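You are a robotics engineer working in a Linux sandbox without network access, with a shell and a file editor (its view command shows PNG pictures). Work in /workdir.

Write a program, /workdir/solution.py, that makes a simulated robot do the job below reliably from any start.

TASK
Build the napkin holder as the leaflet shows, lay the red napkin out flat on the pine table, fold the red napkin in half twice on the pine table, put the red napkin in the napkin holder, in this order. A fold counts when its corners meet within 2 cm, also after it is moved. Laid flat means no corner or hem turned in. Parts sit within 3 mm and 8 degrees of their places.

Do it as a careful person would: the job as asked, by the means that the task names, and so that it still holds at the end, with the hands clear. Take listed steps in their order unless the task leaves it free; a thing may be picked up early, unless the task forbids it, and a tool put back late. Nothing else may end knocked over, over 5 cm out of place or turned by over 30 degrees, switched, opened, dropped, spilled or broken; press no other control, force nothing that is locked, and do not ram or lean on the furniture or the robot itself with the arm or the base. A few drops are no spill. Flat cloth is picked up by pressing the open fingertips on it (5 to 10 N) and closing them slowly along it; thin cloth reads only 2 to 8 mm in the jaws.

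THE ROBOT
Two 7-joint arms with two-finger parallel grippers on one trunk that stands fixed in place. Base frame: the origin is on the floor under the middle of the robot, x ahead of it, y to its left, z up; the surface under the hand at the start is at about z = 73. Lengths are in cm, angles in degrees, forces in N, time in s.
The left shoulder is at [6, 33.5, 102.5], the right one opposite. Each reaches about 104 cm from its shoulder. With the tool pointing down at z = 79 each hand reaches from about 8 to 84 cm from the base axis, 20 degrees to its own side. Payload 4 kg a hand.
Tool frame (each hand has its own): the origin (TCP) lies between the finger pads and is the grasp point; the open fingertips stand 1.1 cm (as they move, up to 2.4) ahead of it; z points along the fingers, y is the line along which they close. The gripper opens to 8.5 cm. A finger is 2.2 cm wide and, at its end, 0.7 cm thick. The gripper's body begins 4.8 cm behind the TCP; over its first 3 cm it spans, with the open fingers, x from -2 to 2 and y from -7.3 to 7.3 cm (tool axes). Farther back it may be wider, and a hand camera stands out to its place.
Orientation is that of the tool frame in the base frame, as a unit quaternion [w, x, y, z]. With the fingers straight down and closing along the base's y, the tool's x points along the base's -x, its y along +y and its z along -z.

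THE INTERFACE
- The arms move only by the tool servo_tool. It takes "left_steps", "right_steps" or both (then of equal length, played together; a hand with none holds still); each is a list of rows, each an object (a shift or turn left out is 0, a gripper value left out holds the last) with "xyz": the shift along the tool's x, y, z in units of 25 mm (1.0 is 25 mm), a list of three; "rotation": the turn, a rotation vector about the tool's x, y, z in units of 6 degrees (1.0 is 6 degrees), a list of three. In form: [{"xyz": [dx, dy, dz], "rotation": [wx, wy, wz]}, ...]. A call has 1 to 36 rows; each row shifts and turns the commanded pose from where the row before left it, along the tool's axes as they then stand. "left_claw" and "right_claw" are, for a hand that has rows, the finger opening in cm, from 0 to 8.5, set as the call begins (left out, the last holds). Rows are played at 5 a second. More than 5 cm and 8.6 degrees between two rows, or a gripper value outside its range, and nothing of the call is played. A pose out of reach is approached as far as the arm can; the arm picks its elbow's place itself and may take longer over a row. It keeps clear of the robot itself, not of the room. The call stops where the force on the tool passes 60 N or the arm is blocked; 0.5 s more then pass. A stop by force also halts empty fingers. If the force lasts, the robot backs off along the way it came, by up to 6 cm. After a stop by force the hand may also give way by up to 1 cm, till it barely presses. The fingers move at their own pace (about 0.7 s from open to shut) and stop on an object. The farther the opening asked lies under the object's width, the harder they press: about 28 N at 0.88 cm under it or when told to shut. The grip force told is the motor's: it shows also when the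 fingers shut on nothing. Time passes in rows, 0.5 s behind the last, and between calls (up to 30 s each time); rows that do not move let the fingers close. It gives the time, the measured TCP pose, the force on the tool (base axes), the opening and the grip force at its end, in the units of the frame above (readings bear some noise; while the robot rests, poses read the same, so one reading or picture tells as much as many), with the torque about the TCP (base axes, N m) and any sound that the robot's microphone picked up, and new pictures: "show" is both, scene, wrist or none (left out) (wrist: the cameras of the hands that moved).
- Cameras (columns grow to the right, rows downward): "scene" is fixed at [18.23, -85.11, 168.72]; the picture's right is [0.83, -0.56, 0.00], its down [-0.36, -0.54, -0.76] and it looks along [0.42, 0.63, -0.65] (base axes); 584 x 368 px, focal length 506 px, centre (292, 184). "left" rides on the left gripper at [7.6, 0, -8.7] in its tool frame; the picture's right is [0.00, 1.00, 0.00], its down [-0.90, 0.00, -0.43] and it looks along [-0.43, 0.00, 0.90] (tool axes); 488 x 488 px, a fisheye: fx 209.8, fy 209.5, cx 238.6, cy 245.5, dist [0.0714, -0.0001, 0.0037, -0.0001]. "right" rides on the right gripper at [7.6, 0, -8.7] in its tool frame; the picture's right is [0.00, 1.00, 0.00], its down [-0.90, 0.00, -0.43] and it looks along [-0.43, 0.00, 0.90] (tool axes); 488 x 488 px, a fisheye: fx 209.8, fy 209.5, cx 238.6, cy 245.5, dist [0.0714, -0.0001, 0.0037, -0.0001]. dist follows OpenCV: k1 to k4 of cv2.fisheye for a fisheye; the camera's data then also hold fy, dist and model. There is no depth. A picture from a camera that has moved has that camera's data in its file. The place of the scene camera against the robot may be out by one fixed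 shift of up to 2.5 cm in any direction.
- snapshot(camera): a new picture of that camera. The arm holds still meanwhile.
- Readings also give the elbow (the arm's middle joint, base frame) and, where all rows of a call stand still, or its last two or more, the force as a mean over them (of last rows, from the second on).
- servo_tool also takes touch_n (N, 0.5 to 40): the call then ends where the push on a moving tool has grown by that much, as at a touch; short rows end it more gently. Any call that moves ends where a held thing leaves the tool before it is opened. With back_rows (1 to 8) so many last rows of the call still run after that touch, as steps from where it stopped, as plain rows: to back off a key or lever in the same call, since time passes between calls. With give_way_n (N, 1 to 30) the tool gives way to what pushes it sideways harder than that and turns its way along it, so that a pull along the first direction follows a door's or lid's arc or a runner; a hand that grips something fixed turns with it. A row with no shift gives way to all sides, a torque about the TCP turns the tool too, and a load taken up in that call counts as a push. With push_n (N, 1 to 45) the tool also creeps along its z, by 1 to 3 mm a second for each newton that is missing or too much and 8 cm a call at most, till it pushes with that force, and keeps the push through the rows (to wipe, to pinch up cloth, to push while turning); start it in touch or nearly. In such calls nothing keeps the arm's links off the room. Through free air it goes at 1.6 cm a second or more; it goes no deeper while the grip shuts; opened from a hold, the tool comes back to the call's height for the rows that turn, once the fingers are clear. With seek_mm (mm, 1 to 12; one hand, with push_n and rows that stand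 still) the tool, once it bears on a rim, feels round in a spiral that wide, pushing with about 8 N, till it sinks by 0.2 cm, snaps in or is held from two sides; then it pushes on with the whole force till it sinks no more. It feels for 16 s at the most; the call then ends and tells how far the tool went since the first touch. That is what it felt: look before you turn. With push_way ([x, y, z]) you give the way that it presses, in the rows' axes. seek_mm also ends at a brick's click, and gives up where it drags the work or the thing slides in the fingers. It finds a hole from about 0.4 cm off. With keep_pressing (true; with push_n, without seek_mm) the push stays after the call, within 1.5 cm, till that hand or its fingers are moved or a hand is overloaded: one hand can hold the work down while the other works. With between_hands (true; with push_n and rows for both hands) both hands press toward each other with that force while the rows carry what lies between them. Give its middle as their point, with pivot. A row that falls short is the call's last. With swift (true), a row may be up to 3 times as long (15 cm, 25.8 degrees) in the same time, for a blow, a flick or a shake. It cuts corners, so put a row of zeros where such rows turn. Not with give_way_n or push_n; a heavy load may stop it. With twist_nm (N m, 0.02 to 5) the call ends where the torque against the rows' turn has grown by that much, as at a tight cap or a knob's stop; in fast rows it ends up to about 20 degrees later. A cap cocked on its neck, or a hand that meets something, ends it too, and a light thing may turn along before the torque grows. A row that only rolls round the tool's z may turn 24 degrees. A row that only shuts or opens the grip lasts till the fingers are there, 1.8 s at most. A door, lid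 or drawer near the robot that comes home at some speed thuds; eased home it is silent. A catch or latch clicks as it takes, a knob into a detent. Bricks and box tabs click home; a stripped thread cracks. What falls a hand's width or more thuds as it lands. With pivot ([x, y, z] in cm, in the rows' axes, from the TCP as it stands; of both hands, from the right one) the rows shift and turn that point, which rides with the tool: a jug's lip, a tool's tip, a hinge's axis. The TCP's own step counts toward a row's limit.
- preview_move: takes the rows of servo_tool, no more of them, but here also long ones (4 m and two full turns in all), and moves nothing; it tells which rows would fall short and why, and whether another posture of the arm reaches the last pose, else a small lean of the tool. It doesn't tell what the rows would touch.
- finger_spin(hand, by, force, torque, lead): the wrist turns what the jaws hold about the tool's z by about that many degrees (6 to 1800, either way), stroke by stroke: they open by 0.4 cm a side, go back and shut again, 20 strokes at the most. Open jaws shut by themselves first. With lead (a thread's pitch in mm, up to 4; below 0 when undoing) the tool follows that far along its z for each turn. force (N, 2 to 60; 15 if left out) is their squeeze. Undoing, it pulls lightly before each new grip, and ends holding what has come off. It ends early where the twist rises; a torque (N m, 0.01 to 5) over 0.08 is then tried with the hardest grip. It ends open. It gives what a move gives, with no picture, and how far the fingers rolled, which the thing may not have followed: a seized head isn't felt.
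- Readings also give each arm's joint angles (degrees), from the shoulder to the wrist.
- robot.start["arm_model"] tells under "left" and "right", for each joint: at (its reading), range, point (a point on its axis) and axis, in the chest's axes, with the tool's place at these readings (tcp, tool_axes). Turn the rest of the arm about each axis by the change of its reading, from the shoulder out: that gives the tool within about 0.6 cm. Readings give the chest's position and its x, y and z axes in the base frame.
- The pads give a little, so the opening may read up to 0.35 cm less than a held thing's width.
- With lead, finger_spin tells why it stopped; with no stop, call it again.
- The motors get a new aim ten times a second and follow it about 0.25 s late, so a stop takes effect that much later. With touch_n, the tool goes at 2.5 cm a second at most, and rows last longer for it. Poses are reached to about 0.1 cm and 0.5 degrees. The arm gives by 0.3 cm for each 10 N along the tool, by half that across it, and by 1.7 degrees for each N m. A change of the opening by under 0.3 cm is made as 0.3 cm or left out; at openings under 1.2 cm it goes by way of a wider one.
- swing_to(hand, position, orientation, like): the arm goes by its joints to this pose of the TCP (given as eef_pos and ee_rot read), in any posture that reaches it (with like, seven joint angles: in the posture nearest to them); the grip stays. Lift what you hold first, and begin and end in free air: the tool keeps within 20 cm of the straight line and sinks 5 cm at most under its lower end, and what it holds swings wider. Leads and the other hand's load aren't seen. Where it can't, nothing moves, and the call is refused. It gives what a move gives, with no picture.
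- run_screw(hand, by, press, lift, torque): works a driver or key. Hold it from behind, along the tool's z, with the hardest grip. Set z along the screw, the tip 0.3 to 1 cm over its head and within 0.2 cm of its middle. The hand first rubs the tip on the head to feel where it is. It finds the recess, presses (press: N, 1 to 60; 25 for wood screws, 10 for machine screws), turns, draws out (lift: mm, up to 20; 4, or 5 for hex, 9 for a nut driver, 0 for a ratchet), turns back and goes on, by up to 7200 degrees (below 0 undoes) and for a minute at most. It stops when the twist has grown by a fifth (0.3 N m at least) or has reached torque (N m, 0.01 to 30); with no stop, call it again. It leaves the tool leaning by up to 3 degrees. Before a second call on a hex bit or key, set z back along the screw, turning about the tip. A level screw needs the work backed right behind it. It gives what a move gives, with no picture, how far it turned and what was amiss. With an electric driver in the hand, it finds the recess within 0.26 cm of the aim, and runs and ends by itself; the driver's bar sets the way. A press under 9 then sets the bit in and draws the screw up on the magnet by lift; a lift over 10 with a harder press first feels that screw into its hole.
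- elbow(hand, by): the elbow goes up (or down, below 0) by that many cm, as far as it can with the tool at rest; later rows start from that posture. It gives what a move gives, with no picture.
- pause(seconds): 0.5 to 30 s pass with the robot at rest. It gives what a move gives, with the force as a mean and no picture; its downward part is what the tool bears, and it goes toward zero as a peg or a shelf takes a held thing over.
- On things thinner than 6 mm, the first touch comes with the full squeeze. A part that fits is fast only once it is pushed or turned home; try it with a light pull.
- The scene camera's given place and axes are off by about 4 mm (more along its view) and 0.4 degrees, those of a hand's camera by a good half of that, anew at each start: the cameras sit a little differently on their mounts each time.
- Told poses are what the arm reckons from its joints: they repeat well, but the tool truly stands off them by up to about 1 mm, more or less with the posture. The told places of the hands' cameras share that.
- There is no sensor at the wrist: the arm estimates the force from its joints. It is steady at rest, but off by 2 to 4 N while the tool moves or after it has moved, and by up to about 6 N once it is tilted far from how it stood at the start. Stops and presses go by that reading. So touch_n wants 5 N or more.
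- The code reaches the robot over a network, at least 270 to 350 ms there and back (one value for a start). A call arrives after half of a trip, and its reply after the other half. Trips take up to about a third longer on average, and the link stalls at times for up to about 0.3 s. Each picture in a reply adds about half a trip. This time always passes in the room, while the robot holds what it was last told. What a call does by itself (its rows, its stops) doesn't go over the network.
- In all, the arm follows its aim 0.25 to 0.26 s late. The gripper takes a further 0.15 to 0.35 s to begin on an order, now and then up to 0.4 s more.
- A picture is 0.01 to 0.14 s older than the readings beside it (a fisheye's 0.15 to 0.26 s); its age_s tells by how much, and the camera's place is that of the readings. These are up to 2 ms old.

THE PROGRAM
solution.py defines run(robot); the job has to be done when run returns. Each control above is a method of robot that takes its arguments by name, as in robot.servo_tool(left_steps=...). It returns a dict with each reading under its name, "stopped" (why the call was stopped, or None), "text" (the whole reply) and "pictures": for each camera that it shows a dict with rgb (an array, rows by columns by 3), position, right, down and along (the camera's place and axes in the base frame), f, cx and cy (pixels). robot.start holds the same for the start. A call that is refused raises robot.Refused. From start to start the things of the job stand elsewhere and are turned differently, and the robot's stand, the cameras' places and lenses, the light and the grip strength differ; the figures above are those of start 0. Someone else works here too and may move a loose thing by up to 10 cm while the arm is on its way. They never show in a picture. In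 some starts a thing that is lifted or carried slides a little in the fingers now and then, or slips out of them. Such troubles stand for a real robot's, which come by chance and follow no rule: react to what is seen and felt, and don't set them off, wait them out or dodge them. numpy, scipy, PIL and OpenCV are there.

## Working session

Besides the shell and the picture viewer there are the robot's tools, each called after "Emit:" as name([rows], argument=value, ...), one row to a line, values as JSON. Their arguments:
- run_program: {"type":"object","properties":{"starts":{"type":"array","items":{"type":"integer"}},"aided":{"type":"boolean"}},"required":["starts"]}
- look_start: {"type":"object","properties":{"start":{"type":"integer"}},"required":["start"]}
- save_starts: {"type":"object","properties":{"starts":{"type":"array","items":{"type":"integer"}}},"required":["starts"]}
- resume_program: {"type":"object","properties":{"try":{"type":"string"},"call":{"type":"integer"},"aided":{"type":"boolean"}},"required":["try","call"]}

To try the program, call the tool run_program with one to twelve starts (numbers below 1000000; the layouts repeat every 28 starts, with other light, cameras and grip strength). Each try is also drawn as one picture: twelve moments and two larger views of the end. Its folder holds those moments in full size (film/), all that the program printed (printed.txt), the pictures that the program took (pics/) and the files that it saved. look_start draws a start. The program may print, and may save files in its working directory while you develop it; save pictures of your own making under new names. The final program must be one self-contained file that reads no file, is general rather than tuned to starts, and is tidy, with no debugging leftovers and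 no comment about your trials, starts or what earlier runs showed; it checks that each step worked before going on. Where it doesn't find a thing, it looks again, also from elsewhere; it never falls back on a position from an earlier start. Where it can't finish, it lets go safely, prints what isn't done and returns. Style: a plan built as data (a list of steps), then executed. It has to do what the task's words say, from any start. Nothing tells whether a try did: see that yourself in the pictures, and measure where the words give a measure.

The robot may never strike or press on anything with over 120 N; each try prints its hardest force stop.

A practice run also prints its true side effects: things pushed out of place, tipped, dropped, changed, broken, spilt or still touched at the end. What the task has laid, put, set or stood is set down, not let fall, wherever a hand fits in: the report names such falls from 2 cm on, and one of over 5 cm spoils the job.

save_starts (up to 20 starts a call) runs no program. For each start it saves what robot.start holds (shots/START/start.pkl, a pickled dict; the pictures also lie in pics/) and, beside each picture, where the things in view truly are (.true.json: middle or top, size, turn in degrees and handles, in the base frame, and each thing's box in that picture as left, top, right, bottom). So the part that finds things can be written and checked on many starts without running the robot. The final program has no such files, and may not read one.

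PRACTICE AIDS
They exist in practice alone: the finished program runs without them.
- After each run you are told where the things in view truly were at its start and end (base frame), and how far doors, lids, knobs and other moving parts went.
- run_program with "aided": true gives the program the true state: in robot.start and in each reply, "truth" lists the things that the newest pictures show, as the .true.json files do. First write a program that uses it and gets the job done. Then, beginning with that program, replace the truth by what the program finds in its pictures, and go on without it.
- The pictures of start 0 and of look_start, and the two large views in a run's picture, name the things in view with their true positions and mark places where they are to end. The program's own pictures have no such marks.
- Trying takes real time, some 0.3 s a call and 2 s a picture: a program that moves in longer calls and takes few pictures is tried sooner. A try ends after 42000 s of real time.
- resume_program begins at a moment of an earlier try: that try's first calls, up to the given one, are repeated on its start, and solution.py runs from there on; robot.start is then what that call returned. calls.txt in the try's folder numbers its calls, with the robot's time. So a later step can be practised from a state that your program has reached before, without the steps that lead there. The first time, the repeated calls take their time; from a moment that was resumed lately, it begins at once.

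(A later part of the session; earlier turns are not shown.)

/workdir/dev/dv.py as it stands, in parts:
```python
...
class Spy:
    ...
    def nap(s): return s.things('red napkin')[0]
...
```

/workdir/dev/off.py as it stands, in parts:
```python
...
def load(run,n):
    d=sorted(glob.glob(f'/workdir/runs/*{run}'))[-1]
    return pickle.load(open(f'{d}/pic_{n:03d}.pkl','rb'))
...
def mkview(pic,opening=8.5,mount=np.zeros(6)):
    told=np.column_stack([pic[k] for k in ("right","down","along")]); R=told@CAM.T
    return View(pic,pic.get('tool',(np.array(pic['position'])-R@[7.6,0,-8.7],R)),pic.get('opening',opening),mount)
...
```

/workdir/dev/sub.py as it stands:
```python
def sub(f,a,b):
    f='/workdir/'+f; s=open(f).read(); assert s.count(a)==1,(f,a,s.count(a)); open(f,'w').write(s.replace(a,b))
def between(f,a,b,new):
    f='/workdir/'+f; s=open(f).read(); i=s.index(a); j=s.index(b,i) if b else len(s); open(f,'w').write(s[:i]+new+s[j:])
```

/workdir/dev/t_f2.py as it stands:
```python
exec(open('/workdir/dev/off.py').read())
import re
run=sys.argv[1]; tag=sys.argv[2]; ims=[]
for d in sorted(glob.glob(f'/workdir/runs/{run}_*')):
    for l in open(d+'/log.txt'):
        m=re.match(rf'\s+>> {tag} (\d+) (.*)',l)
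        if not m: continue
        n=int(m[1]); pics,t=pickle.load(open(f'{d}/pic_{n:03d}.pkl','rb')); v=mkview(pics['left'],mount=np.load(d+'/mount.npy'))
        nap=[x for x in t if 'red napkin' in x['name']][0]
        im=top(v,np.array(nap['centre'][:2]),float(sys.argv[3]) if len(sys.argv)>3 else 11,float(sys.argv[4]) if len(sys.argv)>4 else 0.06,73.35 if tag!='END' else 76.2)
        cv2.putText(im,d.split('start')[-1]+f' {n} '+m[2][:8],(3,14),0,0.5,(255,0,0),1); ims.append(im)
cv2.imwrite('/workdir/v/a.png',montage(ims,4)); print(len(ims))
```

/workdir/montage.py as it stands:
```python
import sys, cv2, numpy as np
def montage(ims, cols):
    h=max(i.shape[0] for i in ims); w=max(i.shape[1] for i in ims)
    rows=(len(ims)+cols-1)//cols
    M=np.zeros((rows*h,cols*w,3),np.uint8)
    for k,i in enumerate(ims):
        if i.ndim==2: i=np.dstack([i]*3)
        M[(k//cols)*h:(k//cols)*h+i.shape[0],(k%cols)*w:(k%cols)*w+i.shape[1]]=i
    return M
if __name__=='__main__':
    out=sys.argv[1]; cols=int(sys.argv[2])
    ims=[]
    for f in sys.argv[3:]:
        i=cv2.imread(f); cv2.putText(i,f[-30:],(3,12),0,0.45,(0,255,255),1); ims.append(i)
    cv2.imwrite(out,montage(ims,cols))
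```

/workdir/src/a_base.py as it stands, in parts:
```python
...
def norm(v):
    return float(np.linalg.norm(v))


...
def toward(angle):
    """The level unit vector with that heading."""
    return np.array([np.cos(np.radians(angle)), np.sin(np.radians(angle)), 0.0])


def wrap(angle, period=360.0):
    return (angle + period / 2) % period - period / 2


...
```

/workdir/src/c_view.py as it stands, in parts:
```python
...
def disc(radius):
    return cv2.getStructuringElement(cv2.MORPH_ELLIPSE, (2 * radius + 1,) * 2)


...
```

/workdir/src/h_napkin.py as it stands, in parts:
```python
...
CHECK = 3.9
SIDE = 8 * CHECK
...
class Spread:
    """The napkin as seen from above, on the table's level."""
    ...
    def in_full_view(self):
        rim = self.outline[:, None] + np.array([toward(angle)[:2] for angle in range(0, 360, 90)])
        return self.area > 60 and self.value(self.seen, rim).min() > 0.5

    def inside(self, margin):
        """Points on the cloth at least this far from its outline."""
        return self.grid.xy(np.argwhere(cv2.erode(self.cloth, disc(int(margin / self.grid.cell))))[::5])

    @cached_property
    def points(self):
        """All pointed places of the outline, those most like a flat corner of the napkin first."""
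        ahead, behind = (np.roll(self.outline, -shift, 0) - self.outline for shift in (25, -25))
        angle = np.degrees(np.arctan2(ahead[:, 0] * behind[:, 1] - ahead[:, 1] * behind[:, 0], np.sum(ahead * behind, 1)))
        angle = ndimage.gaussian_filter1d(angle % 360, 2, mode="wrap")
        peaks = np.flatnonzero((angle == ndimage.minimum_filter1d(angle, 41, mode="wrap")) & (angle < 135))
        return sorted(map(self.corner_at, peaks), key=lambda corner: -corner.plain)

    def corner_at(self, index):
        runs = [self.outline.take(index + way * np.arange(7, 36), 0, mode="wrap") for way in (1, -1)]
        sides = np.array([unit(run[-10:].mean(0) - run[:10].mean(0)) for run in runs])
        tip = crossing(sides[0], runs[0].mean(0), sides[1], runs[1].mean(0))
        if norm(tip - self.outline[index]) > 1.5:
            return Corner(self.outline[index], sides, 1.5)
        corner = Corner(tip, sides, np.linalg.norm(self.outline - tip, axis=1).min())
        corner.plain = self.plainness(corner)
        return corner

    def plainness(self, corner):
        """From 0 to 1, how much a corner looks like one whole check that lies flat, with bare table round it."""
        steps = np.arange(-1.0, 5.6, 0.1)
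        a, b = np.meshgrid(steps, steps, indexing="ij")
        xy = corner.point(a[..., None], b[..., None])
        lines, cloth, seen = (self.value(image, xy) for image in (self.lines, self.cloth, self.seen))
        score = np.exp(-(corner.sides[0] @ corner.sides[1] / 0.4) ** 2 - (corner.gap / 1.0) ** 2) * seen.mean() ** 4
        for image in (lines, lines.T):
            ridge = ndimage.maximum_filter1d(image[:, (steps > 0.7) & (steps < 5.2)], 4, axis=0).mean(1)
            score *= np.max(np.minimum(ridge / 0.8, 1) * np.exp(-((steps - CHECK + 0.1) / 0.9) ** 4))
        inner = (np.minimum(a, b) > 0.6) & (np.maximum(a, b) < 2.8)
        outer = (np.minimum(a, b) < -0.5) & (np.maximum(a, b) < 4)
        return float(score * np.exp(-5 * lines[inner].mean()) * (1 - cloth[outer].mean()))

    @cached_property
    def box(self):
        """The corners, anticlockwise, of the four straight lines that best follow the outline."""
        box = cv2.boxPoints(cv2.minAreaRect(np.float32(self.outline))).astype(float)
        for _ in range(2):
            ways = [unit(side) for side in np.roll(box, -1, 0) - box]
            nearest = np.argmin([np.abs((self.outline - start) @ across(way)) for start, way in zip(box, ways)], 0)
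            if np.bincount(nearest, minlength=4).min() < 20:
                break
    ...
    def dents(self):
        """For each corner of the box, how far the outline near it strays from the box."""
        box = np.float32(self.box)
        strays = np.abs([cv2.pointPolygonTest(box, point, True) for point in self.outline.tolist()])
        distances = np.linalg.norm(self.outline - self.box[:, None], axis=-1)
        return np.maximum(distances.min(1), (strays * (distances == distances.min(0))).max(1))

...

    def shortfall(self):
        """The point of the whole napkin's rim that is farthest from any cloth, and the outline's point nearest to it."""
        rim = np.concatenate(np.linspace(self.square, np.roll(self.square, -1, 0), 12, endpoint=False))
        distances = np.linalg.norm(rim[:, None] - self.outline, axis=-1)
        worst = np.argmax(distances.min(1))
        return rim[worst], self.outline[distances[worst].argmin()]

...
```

View /workdir/v/a.png

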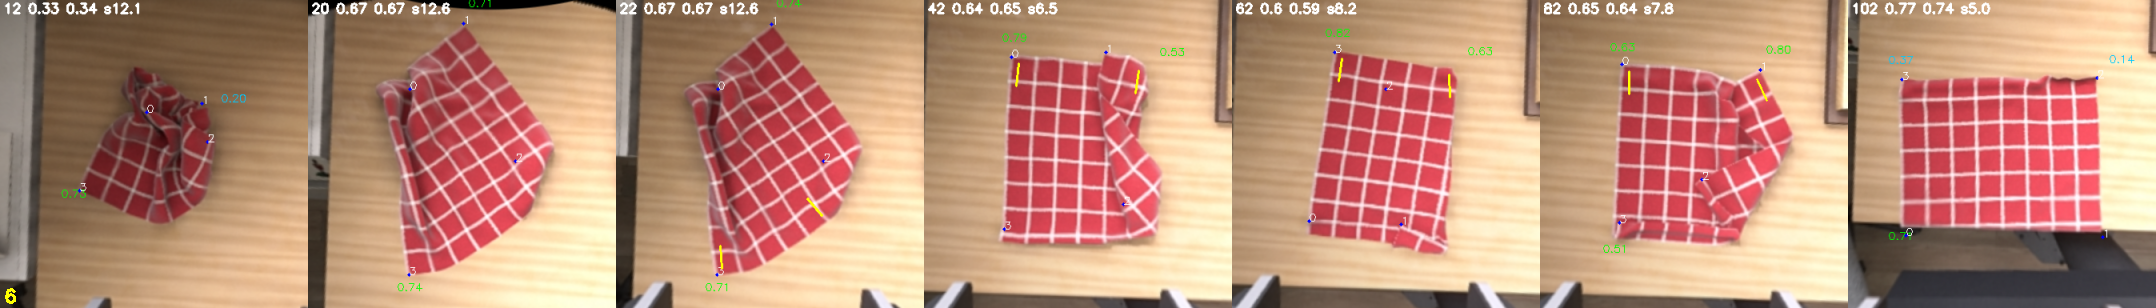

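```bash
cd /workdir && python - <<'E'
exec(open('dev/sub.py').read())
f='src/h_napkin.py'
s=open(f).read()
a=s.index('    @cached_property\n    def square(self):'); b=s.index('    def shortfall(self):')
s=s[:a]+'''    @cached_property
    def checks(self):
        """The two directions of the white lines, and how far along each of them a line lies."""
        sides = np.roll(self.box, -1, 0) - self.box
        rough = np.degrees(np.angle(np.sum((sides @ (1, 1j)) ** 4))) / 4
        on_lines = self.grid.xy(np.argwhere(self.lines > 0.5)[::3])

        def beat(angle):
            return np.exp(2j * np.pi * (on_lines @ toward(angle)[:2]) / CHECK).sum()

        yaw = max(rough + np.arange(-12, 12, 0.5), key=lambda angle: abs(beat(angle)) + abs(beat(angle + 90)))
        return np.array([toward(yaw)[:2], toward(yaw + 90)[:2]]), np.angle([beat(yaw), beat(yaw + 90)]) / (2 * np.pi) * CHECK

    def off_lines(self, points):
        """How far points lie beyond the nearest line, in both directions, if the checks are all even."""
        axes, offsets = self.checks
        return wrap(points @ axes.T - offsets, CHECK)

    @cached_property
    def square(self):
        """Where the corners would be if all of the napkin lay as its visible checks do."""
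        axes, cloth, middle = self.checks[0], self.grid.xy(np.argwhere(self.cloth)[::3]), []
        for along, off in zip(axes @ cloth.T, self.off_lines(cloth.mean(0))):
            middle.append(min(along.mean() - off + CHECK * np.array([0, -1, 1]),
                              key=lambda line: np.sum(np.abs(along - line) > SIDE / 2 + 0.4)))
        return (middle + SIDE / 2 * np.array([(1, 1), (-1, 1), (-1, -1), (1, -1)])) @ axes

    @property
    def pleats(self):
        """The area of the white lines that lie out of place, as at a pleat or a turned-back corner."""
        on_lines = self.grid.xy(np.argwhere(self.lines * cv2.erode(self.cloth, disc(8)) > 0.5))
        return np.sum(np.abs(self.off_lines(on_lines)).min(1) > 0.9) * self.grid.cell ** 2

'''+s[b:]
open(f,'w').write(s)
E
cat > dev/t_neat.py <<'E'
exec(open('/workdir/dev/off.py').read())
import re,os
from multiprocessing import Pool
def one(a):
    d,n,tag=a
    pics,t=pickle.load(open(f'{d}/pic_{n:03d}.pkl','rb'))
    if 'left' not in pics: return None
    v=mkview(pics['left'],mount=np.load(d+'/mount.npy')); nap=[x for x in t if 'red napkin' in x['name']][0]
    c=np.array(nap['own_corners']); D=np.linalg.norm(c[:,None]-c,axis=-1)
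    err=D.max() if tag!='F1' else min(max(D[0,1],D[2,3]),max(D[0,3],D[1,2]))
    s=Spread([v],np.array(nap['centre'][:2]),76.15 if tag=='END' else 73.35)
    if not s.is_folded: return None
    near=np.argsort(np.linalg.norm(s.box[:,None]-c[:,:2],axis=-1).min(1))
    off=s.off_lines(s.box)[near]
    return tag,round(err,1),d[-11:].strip('/'),n,'pl',round(s.pleats,1),'off',*np.round(np.linalg.norm(off,axis=1),1),'dent',*np.round(s.dents[near],1),'len',*np.round(np.sort(s.lengths),1)
jobs=[]
for d in sorted(sum((glob.glob(f'/workdir/runs/{r}_*') for r in sys.argv[1:]),[])):
    for l in open(d+'/log.txt'):
        m=re.match(r'\s+>> (F1|F2|END) (\d+) ',l)
        if m and os.path.exists(d+'/mount.npy'): jobs.append((d,int(m[2]),m[1]))
for r in sorted(filter(None,Pool(6).map(one,jobs))): print(*r)
E
nproc; python dev/t_neat.py 035 037 038 040 041 042
```

```text
2
END 1.0 040_start20 138 pl 0.0 off 0.8 0.2 0.9 0.4 dent 0.3 0.2 0.2 0.3 len 14.4 14.8 15.3 15.5
END 2.0 041_start6 865 pl 0.0 off 1.0 0.8 2.0 1.4 dent 0.3 1.0 2.0 0.4 len 13.2 14.3 15.9 16.1
END 2.5 041_start12 330 pl 0.0 off 1.0 0.9 1.5 0.9 dent 1.0 0.3 0.3 0.3 len 14.0 14.8 15.6 15.8
END 2.7 041_start5 410 pl 0.0 off 0.8 0.3 1.3 0.8 dent 0.7 0.9 0.2 0.3 len 14.5 14.6 14.7 15.6
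END 4.3 041_start25 356 pl 2.0 off 2.2 1.3 1.8 0.4 dent 0.8 0.4 0.4 0.4 len 15.1 15.1 15.2 15.8
END 5.4 041_start17 337 pl 0.0 off 1.3 0.2 1.3 0.9 dent 0.4 0.4 0.2 0.3 len 14.5 14.5 15.1 15.6
END 5.4 041_start8 393 pl 0.1 off 1.0 1.4 1.2 1.2 dent 0.3 0.2 0.2 0.2 len 14.6 15.3 15.6 15.7
END 6.2 041_start10 451 pl 0.1 off 1.4 1.3 1.2 1.0 dent 0.4 0.8 0.4 0.5 len 14.3 15.1 15.6 17.3
END 7.1 041_start0 426 pl 0.0 off 1.7 1.9 1.5 1.4 dent 0.2 0.6 0.3 0.3 len 15.4 15.6 15.8 16.0
END 7.4 041_start23 400 pl 1.2 off 1.4 1.2 1.3 1.7 dent 0.2 1.1 0.3 0.4 len 15.6 15.7 15.7 16.7
END 7.5 038_start20 122 pl 4.0 off 1.1 1.7 0.7 2.1 dent 0.2 0.6 0.2 0.3 len 13.8 14.5 15.0 15.4
F1 0.3 042_start17 71 pl 0.0 off 0.3 0.2 0.2 0.3 dent 0.3 0.4 0.3 0.3 len 15.2 15.3 30.7 31.1
F1 0.4 042_start0 71 pl 0.0 off 0.3 0.2 0.2 0.3 dent 0.2 0.3 0.2 0.3 len 15.1 15.2 31.1 31.1
F1 0.4 042_start23 77 pl 0.0 off 0.4 0.3 0.3 0.2 dent 0.2 0.4 0.4 0.3 len 15.0 15.3 30.8 30.9
F1 0.5 041_start17 266 pl 0.0 off 0.4 0.2 0.5 0.3 dent 0.3 0.5 0.3 0.3 len 15.0 15.4 30.4 31.4
F1 0.5 041_start23 329 pl 0.0 off 0.4 0.4 0.5 0.4 dent 0.3 0.4 0.3 0.3 len 15.0 15.3 30.4 30.7
F1 0.5 042_start10 73 pl 0.0 off 0.2 0.3 0.1 0.3 dent 0.3 0.2 0.2 0.2 len 15.1 15.4 30.9 31.0
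F1 0.5 042_start5 73 pl 0.0 off 0.3 0.3 0.3 0.1 dent 0.3 0.3 0.4 0.4 len 15.1 15.3 30.9 31.2
F1 0.6 042_start22 71 pl 0.0 off 0.5 0.1 0.5 0.5 dent 0.3 0.7 0.3 0.3 len 14.9 15.6 30.3 31.1
F1 0.7 035_start0 73 pl 0.0 off 0.3 0.3 0.2 0.2 dent 0.3 0.3 0.3 0.2 len 15.1 15.3 30.9 31.0
F1 0.7 041_start8 322 pl 0.0 off 0.1 0.4 0.2 0.0 dent 0.4 0.2 0.4 0.4 len 15.2 15.7 31.1 31.1
F1 0.7 042_start12 73 pl 0.0 off 0.6 0.3 0.5 0.5 dent 0.3 0.4 0.4 0.3 len 14.7 15.3 30.4 30.8
F1 0.7 042_start6 165 pl 0.0 off 0.1 0.5 1.0 0.1 dent 0.3 0.4 0.5 0.3 len 14.5 15.6 30.6 30.7
F1 0.8 035_start8 225 pl 0.0 off 0.0 0.5 0.2 0.2 dent 0.5 0.6 0.3 0.2 len 15.0 15.4 31.0 31.3
F1 0.8 040_start20 71 pl 0.0 off 0.1 0.5 0.3 0.4 dent 0.4 0.3 0.2 0.3 len 15.1 15.4 30.5 31.3
F1 0.8 041_start10 380 pl 0.0 off 0.2 0.4 0.3 0.3 dent 0.3 0.4 0.4 0.2 len 15.2 15.2 30.6 31.2
F1 0.9 037_start20 71 pl 0.0 off 0.5 0.4 0.4 0.1 dent 0.3 0.6 0.3 0.2 len 15.1 15.2 30.8 30.9
F1 0.9 041_start12 259 pl 0.0 off 0.3 0.4 0.4 0.2 dent 0.5 0.3 0.4 0.3 len 15.2 15.2 30.6 31.1
F1 0.9 041_start5 339 pl 0.0 off 0.3 0.4 0.1 0.2 dent 0.4 0.3 0.5 0.4 len 15.3 15.4 30.9 31.2
F1 1.0 035_start22 75 pl 0.0 off 0.4 0.3 0.2 0.2 dent 0.5 0.3 0.2 0.3 len 15.0 15.2 30.9 31.3
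F1 1.0 037_start9 73 pl 0.0 off 0.5 0.6 0.5 0.2 dent 0.4 0.5 0.2 0.2 len 15.2 15.2 30.6 30.6
F1 1.0 041_start0 355 pl 0.4 off 0.2 0.4 0.6 0.4 dent 0.5 0.5 0.6 0.2 len 14.9 15.4 30.4 31.4
F1 1.0 041_start6 796 pl 0.0 off 0.4 0.1 0.4 0.1 dent 0.5 0.3 0.4 0.3 len 14.9 15.5 30.8 31.2
F1 1.1 035_start20 74 pl 0.0 off 0.2 0.4 0.1 0.4 dent 0.4 0.4 0.4 0.3 len 15.1 15.2 30.9 31.1
F1 1.1 035_start8 76 pl 0.0 off 0.1 0.5 0.1 0.1 dent 0.3 0.4 0.3 0.2 len 15.0 15.4 31.3 31.3
F1 1.1 035_start9 75 pl 0.0 off 0.2 0.4 0.2 0.2 dent 0.4 0.4 0.3 0.3 len 15.1 15.2 31.1 31.4
F1 1.1 042_start20 71 pl 0.0 off 0.2 0.5 0.1 0.4 dent 0.3 0.4 0.3 0.3 len 15.1 15.2 30.9 31.3
F1 1.2 037_start22 71 pl 0.0 off 0.3 0.6 0.2 0.2 dent 0.3 0.3 0.2 0.2 len 15.2 15.2 30.8 30.9
F1 1.2 040_start0 69 pl 0.0 off 0.5 0.3 0.2 0.2 dent 0.5 0.3 0.4 0.2 len 15.2 15.2 30.9 31.3
F1 1.2 042_start8 73 pl 0.0 off 0.1 0.5 0.2 0.1 dent 0.4 0.4 0.3 0.4 len 15.3 15.5 31.1 31.3
F1 1.3 037_start0 74 pl 0.0 off 0.4 0.4 0.5 0.2 dent 0.3 0.9 0.4 0.2 len 15.0 15.4 30.7 31.0
F1 1.3 037_start8 71 pl 0.0 off 0.3 0.4 0.4 0.3 dent 0.4 0.4 0.3 0.3 len 15.0 15.4 30.8 31.0
F1 1.4 037_start25 71 pl 0.0 off 0.4 0.6 0.3 0.6 dent 0.5 0.5 0.2 0.2 len 15.1 15.2 30.3 31.0
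F1 1.5 035_start25 73 pl 0.0 off 0.1 0.4 0.4 0.2 dent 0.3 0.3 0.3 0.4 len 15.2 15.3 30.7 31.1
F1 1.5 041_start6 381 pl 0.0 off 0.2 0.7 0.3 0.4 dent 0.4 0.7 0.2 0.4 len 15.0 15.4 30.6 31.4
F1 1.5 042_start25 75 pl 0.0 off 0.1 0.5 0.3 0.3 dent 0.5 0.2 0.4 0.4 len 15.3 15.5 30.7 31.1
F1 2.2 041_start25 285 pl 2.5 off 0.6 1.7 1.9 0.7 dent 0.4 0.5 0.4 0.3 len 15.2 15.2 30.5 30.9
F1 2.7 042_start9 73 pl 4.7 off 0.5 2.1 1.3 0.8 dent 0.5 1.2 0.5 0.4 len 15.0 15.6 30.4 30.9
F1 3.1 035_start25 319 pl 0.0 off 0.3 0.2 0.1 0.2 dent 0.4 0.2 0.2 0.7 len 15.1 15.4 31.1 31.1
F1 3.3 038_start25 68 pl 3.2 off 1.5 1.7 0.5 0.4 dent 0.4 0.4 0.5 0.4 len 13.6 13.8 30.6 31.1
F1 3.3 038_start8 72 pl 2.7 off 1.8 2.0 0.2 0.6 dent 0.2 0.3 0.8 0.7 len 13.2 14.2 30.9 31.3
F1 4.9 038_start9 71 pl 5.0 off 1.3 1.7 0.8 0.2 dent 0.4 1.0 0.5 0.7 len 13.8 13.9 30.8 30.9
F1 5.0 038_start20 68 pl 0.7 off 1.4 1.4 1.0 0.9 dent 0.4 0.3 0.2 0.2 len 14.0 14.1 30.9 30.9
F1 5.2 035_start0 235 pl 7.2 off 0.3 1.1 1.7 1.0 dent 0.6 0.4 0.3 1.0 len 15.5 16.8 30.1 30.8
F1 5.4 038_start0 71 pl 1.6 off 1.4 1.2 0.2 0.2 dent 0.4 1.4 0.2 0.8 len 12.8 14.7 30.8 31.5
F1 5.5 038_start22 69 pl 5.0 off 1.6 1.4 0.1 1.0 dent 0.3 0.5 0.4 0.3 len 13.4 14.1 30.6 31.1
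F2 0.9 042_start6 212 pl 0.0 off 0.5 0.2 0.6 0.6 dent 0.9 0.6 0.2 0.3 len 14.6 14.9 15.3 15.7
F2 1.0 042_start12 120 pl 0.0 off 0.5 0.5 0.2 0.3 dent 0.2 0.2 0.3 0.2 len 14.6 15.2 15.3 15.4
F2 1.2 040_start20 101 pl 0.0 off 0.7 0.5 0.3 0.2 dent 0.2 0.2 0.4 0.4 len 14.9 15.2 15.4 15.6
F2 1.2 042_start5 120 pl 0.0 off 0.9 0.8 1.0 0.8 dent 0.7 0.8 0.3 0.3 len 14.2 14.6 15.6 15.6
F2 1.5 042_start10 120 pl 0.1 off 0.6 0.3 0.4 0.8 dent 0.5 0.6 0.3 0.3 len 14.8 14.9 15.0 15.4
F2 1.6 037_start20 94 pl 0.0 off 0.5 0.4 0.4 0.4 dent 0.3 0.5 0.2 0.2 len 14.9 15.1 15.5 15.6
F2 1.8 042_start25 122 pl 0.0 off 0.3 0.5 0.4 0.3 dent 0.4 0.3 0.2 0.5 len 14.9 15.0 15.1 15.6
F2 1.9 041_start6 409 pl 0.0 off 0.8 0.1 0.9 0.5 dent 0.8 0.4 0.3 0.3 len 14.7 14.9 15.3 15.3
F2 1.9 041_start6 822 pl 0.0 off 2.1 1.2 0.8 0.4 dent 0.3 0.3 0.7 0.3 len 14.8 15.3 15.7 15.8
F2 2.0 042_start23 124 pl 0.0 off 0.2 0.6 0.2 0.9 dent 0.5 0.2 0.2 0.3 len 14.5 15.2 15.3 15.4
F2 2.5 042_start0 118 pl 0.0 off 0.4 0.3 0.4 0.8 dent 0.6 0.3 0.2 0.3 len 14.7 15.0 15.5 15.6
F2 2.6 042_start9 120 pl 0.0 off 0.4 0.2 0.3 0.1 dent 0.3 0.7 0.2 0.5 len 15.1 15.2 15.6 15.7
F2 2.8 037_start0 97 pl 0.0 off 1.1 0.1 0.5 0.5 dent 1.2 0.3 0.4 0.3 len 15.1 15.2 15.4 16.4
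F2 3.9 035_start20 104 pl 0.0 off 1.0 0.6 0.3 0.8 dent 0.9 0.4 0.2 1.0 len 15.0 15.0 15.1 15.9
F2 4.0 037_start9 96 pl 0.6 off 0.9 0.2 0.5 1.3 dent 0.2 0.3 1.5 1.1 len 14.8 15.5 15.6 16.8
F2 4.4 037_start25 94 pl 0.0 off 1.7 0.2 0.4 0.7 dent 2.4 0.3 0.6 0.4 len 14.9 15.5 16.8 16.9
F2 4.7 041_start5 367 pl 0.4 off 1.1 0.7 0.8 0.6 dent 0.3 0.4 0.3 0.5 len 15.0 15.1 15.2 15.2
F2 5.2 037_start22 94 pl 1.7 off 0.7 1.4 2.0 0.2 dent 0.2 0.4 1.9 0.8 len 13.9 15.3 15.6 16.9
F2 5.3 041_start8 350 pl 0.4 off 0.5 0.2 0.7 0.7 dent 0.6 0.3 0.2 0.2 len 14.9 14.9 15.0 15.3
F2 5.4 041_start12 287 pl 0.5 off 1.7 1.0 1.0 0.2 dent 0.6 0.4 0.3 0.2 len 14.9 14.9 15.3 15.6
F2 5.5 037_start8 94 pl 1.3 off 1.3 0.7 0.3 0.3 dent 1.7 2.9 1.0 0.3 len 15.1 15.2 16.8 19.3
F2 5.5 041_start17 294 pl 0.9 off 1.4 0.7 0.8 0.2 dent 0.4 0.5 0.3 0.3 len 14.8 14.9 15.2 15.9
F2 5.8 041_start0 383 pl 1.0 off 1.3 0.8 1.1 0.4 dent 0.9 0.3 0.3 0.3 len 14.7 15.1 15.2 15.5
F2 6.0 041_start25 313 pl 2.1 off 0.7 0.2 0.7 0.4 dent 0.3 0.3 0.3 0.4 len 15.2 15.2 15.2 15.4
F2 6.2 041_start10 408 pl 1.0 off 1.2 0.8 1.0 0.3 dent 0.6 0.2 0.3 0.2 len 14.9 15.1 15.2 15.6
F2 6.3 041_start23 357 pl 0.1 off 1.6 0.8 1.0 0.3 dent 0.6 0.2 0.4 0.3 len 14.7 14.8 15.2 15.6
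F2 6.7 038_start20 92 pl 8.1 off 1.3 1.3 0.8 1.6 dent 0.2 0.3 0.3 0.2 len 13.9 14.2 14.4 14.9
F2 8.3 038_start9 96 pl 7.2 off 1.7 0.5 0.4 1.9 dent 0.5 0.5 0.8 0.5 len 13.3 13.4 14.2 14.7
F2 9.5 042_start8 124 pl 6.2 off 0.7 1.7 1.6 0.3 dent 0.2 0.7 0.3 0.5 len 13.5 14.1 15.3 15.4
F2 9.8 038_start8 98 pl 10.1 off 0.4 0.9 1.9 1.4 dent 0.7 0.3 0.3 0.5 len 13.3 14.2 14.9 15.0
F2 10.5 040_start0 99 pl 0.0 off 1.4 0.1 0.2 0.1 dent 1.7 0.2 0.2 0.3 len 14.2 15.7 19.0 19.4
F2 19.5 038_start25 92 pl 10.2 off 1.7 1.8 0.6 0.5 dent 1.4 1.4 0.5 0.8 len 14.1 14.7 14.8 15.3
```

```bash
cd /workdir && python dev/t_f2.py 041 F2; cp v/a.png v/b.png; python dev/t_f2.py 04[01] END 15 0.085;  grep -H '>> \(F2\|hang\|laid\|END\)' runs/04[01]*/log.txt | sed 's/runs\///; s/.log.txt: *>>//; s/ w .*//' | grep 'start20\|start6\|start12\|start5'
```

```text
10
12
040_start20 hang1 65 0-3 0.9 0.4 0.6 | 1-2 0.0 0.4 -0.4 top 93.3
040_start20 F2 101 max 1.2 at -18.1 28.6 : 0.0 -0.6 0.1 | 0.3 0.6 0.1 | -0.4 0.1 0.1 | 0.1 -0.1 0.3 top 74.9
040_start20 hang 129 max 1.1 at -25.6 45.5 : 0.3 -0.0 27.9 | -0.4 0.0 27.3 | 0.3 0.1 26.9 | -0.1 -0.1 27.9 top 100.9
040_start20 laid 134 max 1.1 at -4.6 5.1 : 0.2 0.3 6.8 | -0.3 -0.3 6.1 | 0.1 0.1 5.8 | -0.0 -0.1 6.8 top 79.8
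040_start20 END 138 max 1.0 at -6.9 7.6 : 0.2 0.4 2.9 | -0.2 -0.3 2.9 | 0.3 0.1 2.9 | -0.3 -0.2 3.5 top 77.8
041_start12 F2 287 max 5.4 at -20.1 30.9 : -2.9 0.6 0.4 | 2.4 -0.3 0.2 | 1.6 -0.7 0.1 | -1.1 0.4 0.3 top 75.6
041_start12 hang 321 max 2.7 at -25.6 45.5 : 1.0 0.0 25.8 | -0.5 0.0 27.4 | 0.3 0.1 26.6 | -0.9 -0.1 27.7 top 100.7
041_start12 laid 326 max 2.6 at -4.8 4.3 : 0.8 0.6 4.5 | -0.4 -0.3 6.1 | 0.1 0.2 5.3 | -0.6 -0.5 6.4 top 79.4
041_start12 END 330 max 2.5 at -6.7 5.9 : 1.7 -0.0 3.3 | -0.8 -0.1 3.3 | -0.2 0.3 3.0 | -0.7 -0.2 3.5 top 77.9
041_start5 F2 367 max 4.7 at -19.1 30.7 : -3.1 0.5 0.9 | 1.5 -0.1 0.1 | 0.9 -0.6 0.1 | 0.6 0.2 0.3 top 75.1
041_start5 hang 401 max 3.2 at -25.4 45.6 : 1.3 0.0 25.2 | -0.6 -0.0 27.2 | 0.2 0.1 26.3 | -0.8 -0.1 27.6 top 100.6
041_start5 laid 406 max 3.1 at -4.6 4.1 : 0.9 0.9 3.9 | -0.4 -0.4 5.8 | 0.1 0.2 5.0 | -0.5 -0.6 6.2 top 79.2
041_start5 END 410 max 2.7 at -6.4 5.6 : 1.7 0.2 3.2 | -0.8 -0.0 3.8 | -0.3 0.4 3.2 | -0.6 -0.6 3.8 top 77.7
041_start6 F2 409 max 1.9 at -18.7 30.2 : -0.6 -0.7 0.2 | 0.8 0.6 0.2 | -0.1 -0.4 0.1 | -0.1 0.4 1.4 top 75.1
041_start6 hang 443 max 1.4 at -25.7 45.4 : 0.4 -0.0 27.6 | -0.7 0.0 27.3 | 0.7 0.1 27.0 | -0.4 -0.1 27.4 top 100.6
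041_start6 laid 448 max 1.3 at -5.1 4.0 : 0.3 0.3 6.6 | -0.5 -0.4 6.2 | 0.3 0.5 5.9 | -0.1 -0.3 6.3 top 79.6
041_start6 END 452 max 1.4 at -7.5 6.4 : 0.0 0.5 3.2 | -0.5 -0.5 3.2 | -0.1 0.5 3.0 | 0.6 -0.4 3.9 top 78.4
041_start6 F2 822 max 1.9 at -18.8 30.1 : -0.2 -0.9 0.1 | 0.6 0.1 0.1 | -0.0 -0.2 0.1 | -0.4 0.9 0.6 top 75.2
041_start6 hang 856 max 1.5 at -26.8 45.5 : 0.5 -0.0 28.3 | -0.3 0.1 27.7 | 0.5 0.1 27.2 | -0.7 -0.2 27.4 top 101.3
041_start6 laid 861 max 1.5 at -5.7 3.5 : 0.4 0.4 7.1 | -0.2 -0.2 6.5 | 0.3 0.4 6.0 | -0.4 -0.6 6.2 top 80.1
041_start6 END 865 max 2.0 at -8.5 5.8 : 0.2 0.6 3.6 | -0.4 -0.1 3.3 | 0.1 0.7 3.1 | 0.2 -1.1 3.9 top 77.9
```

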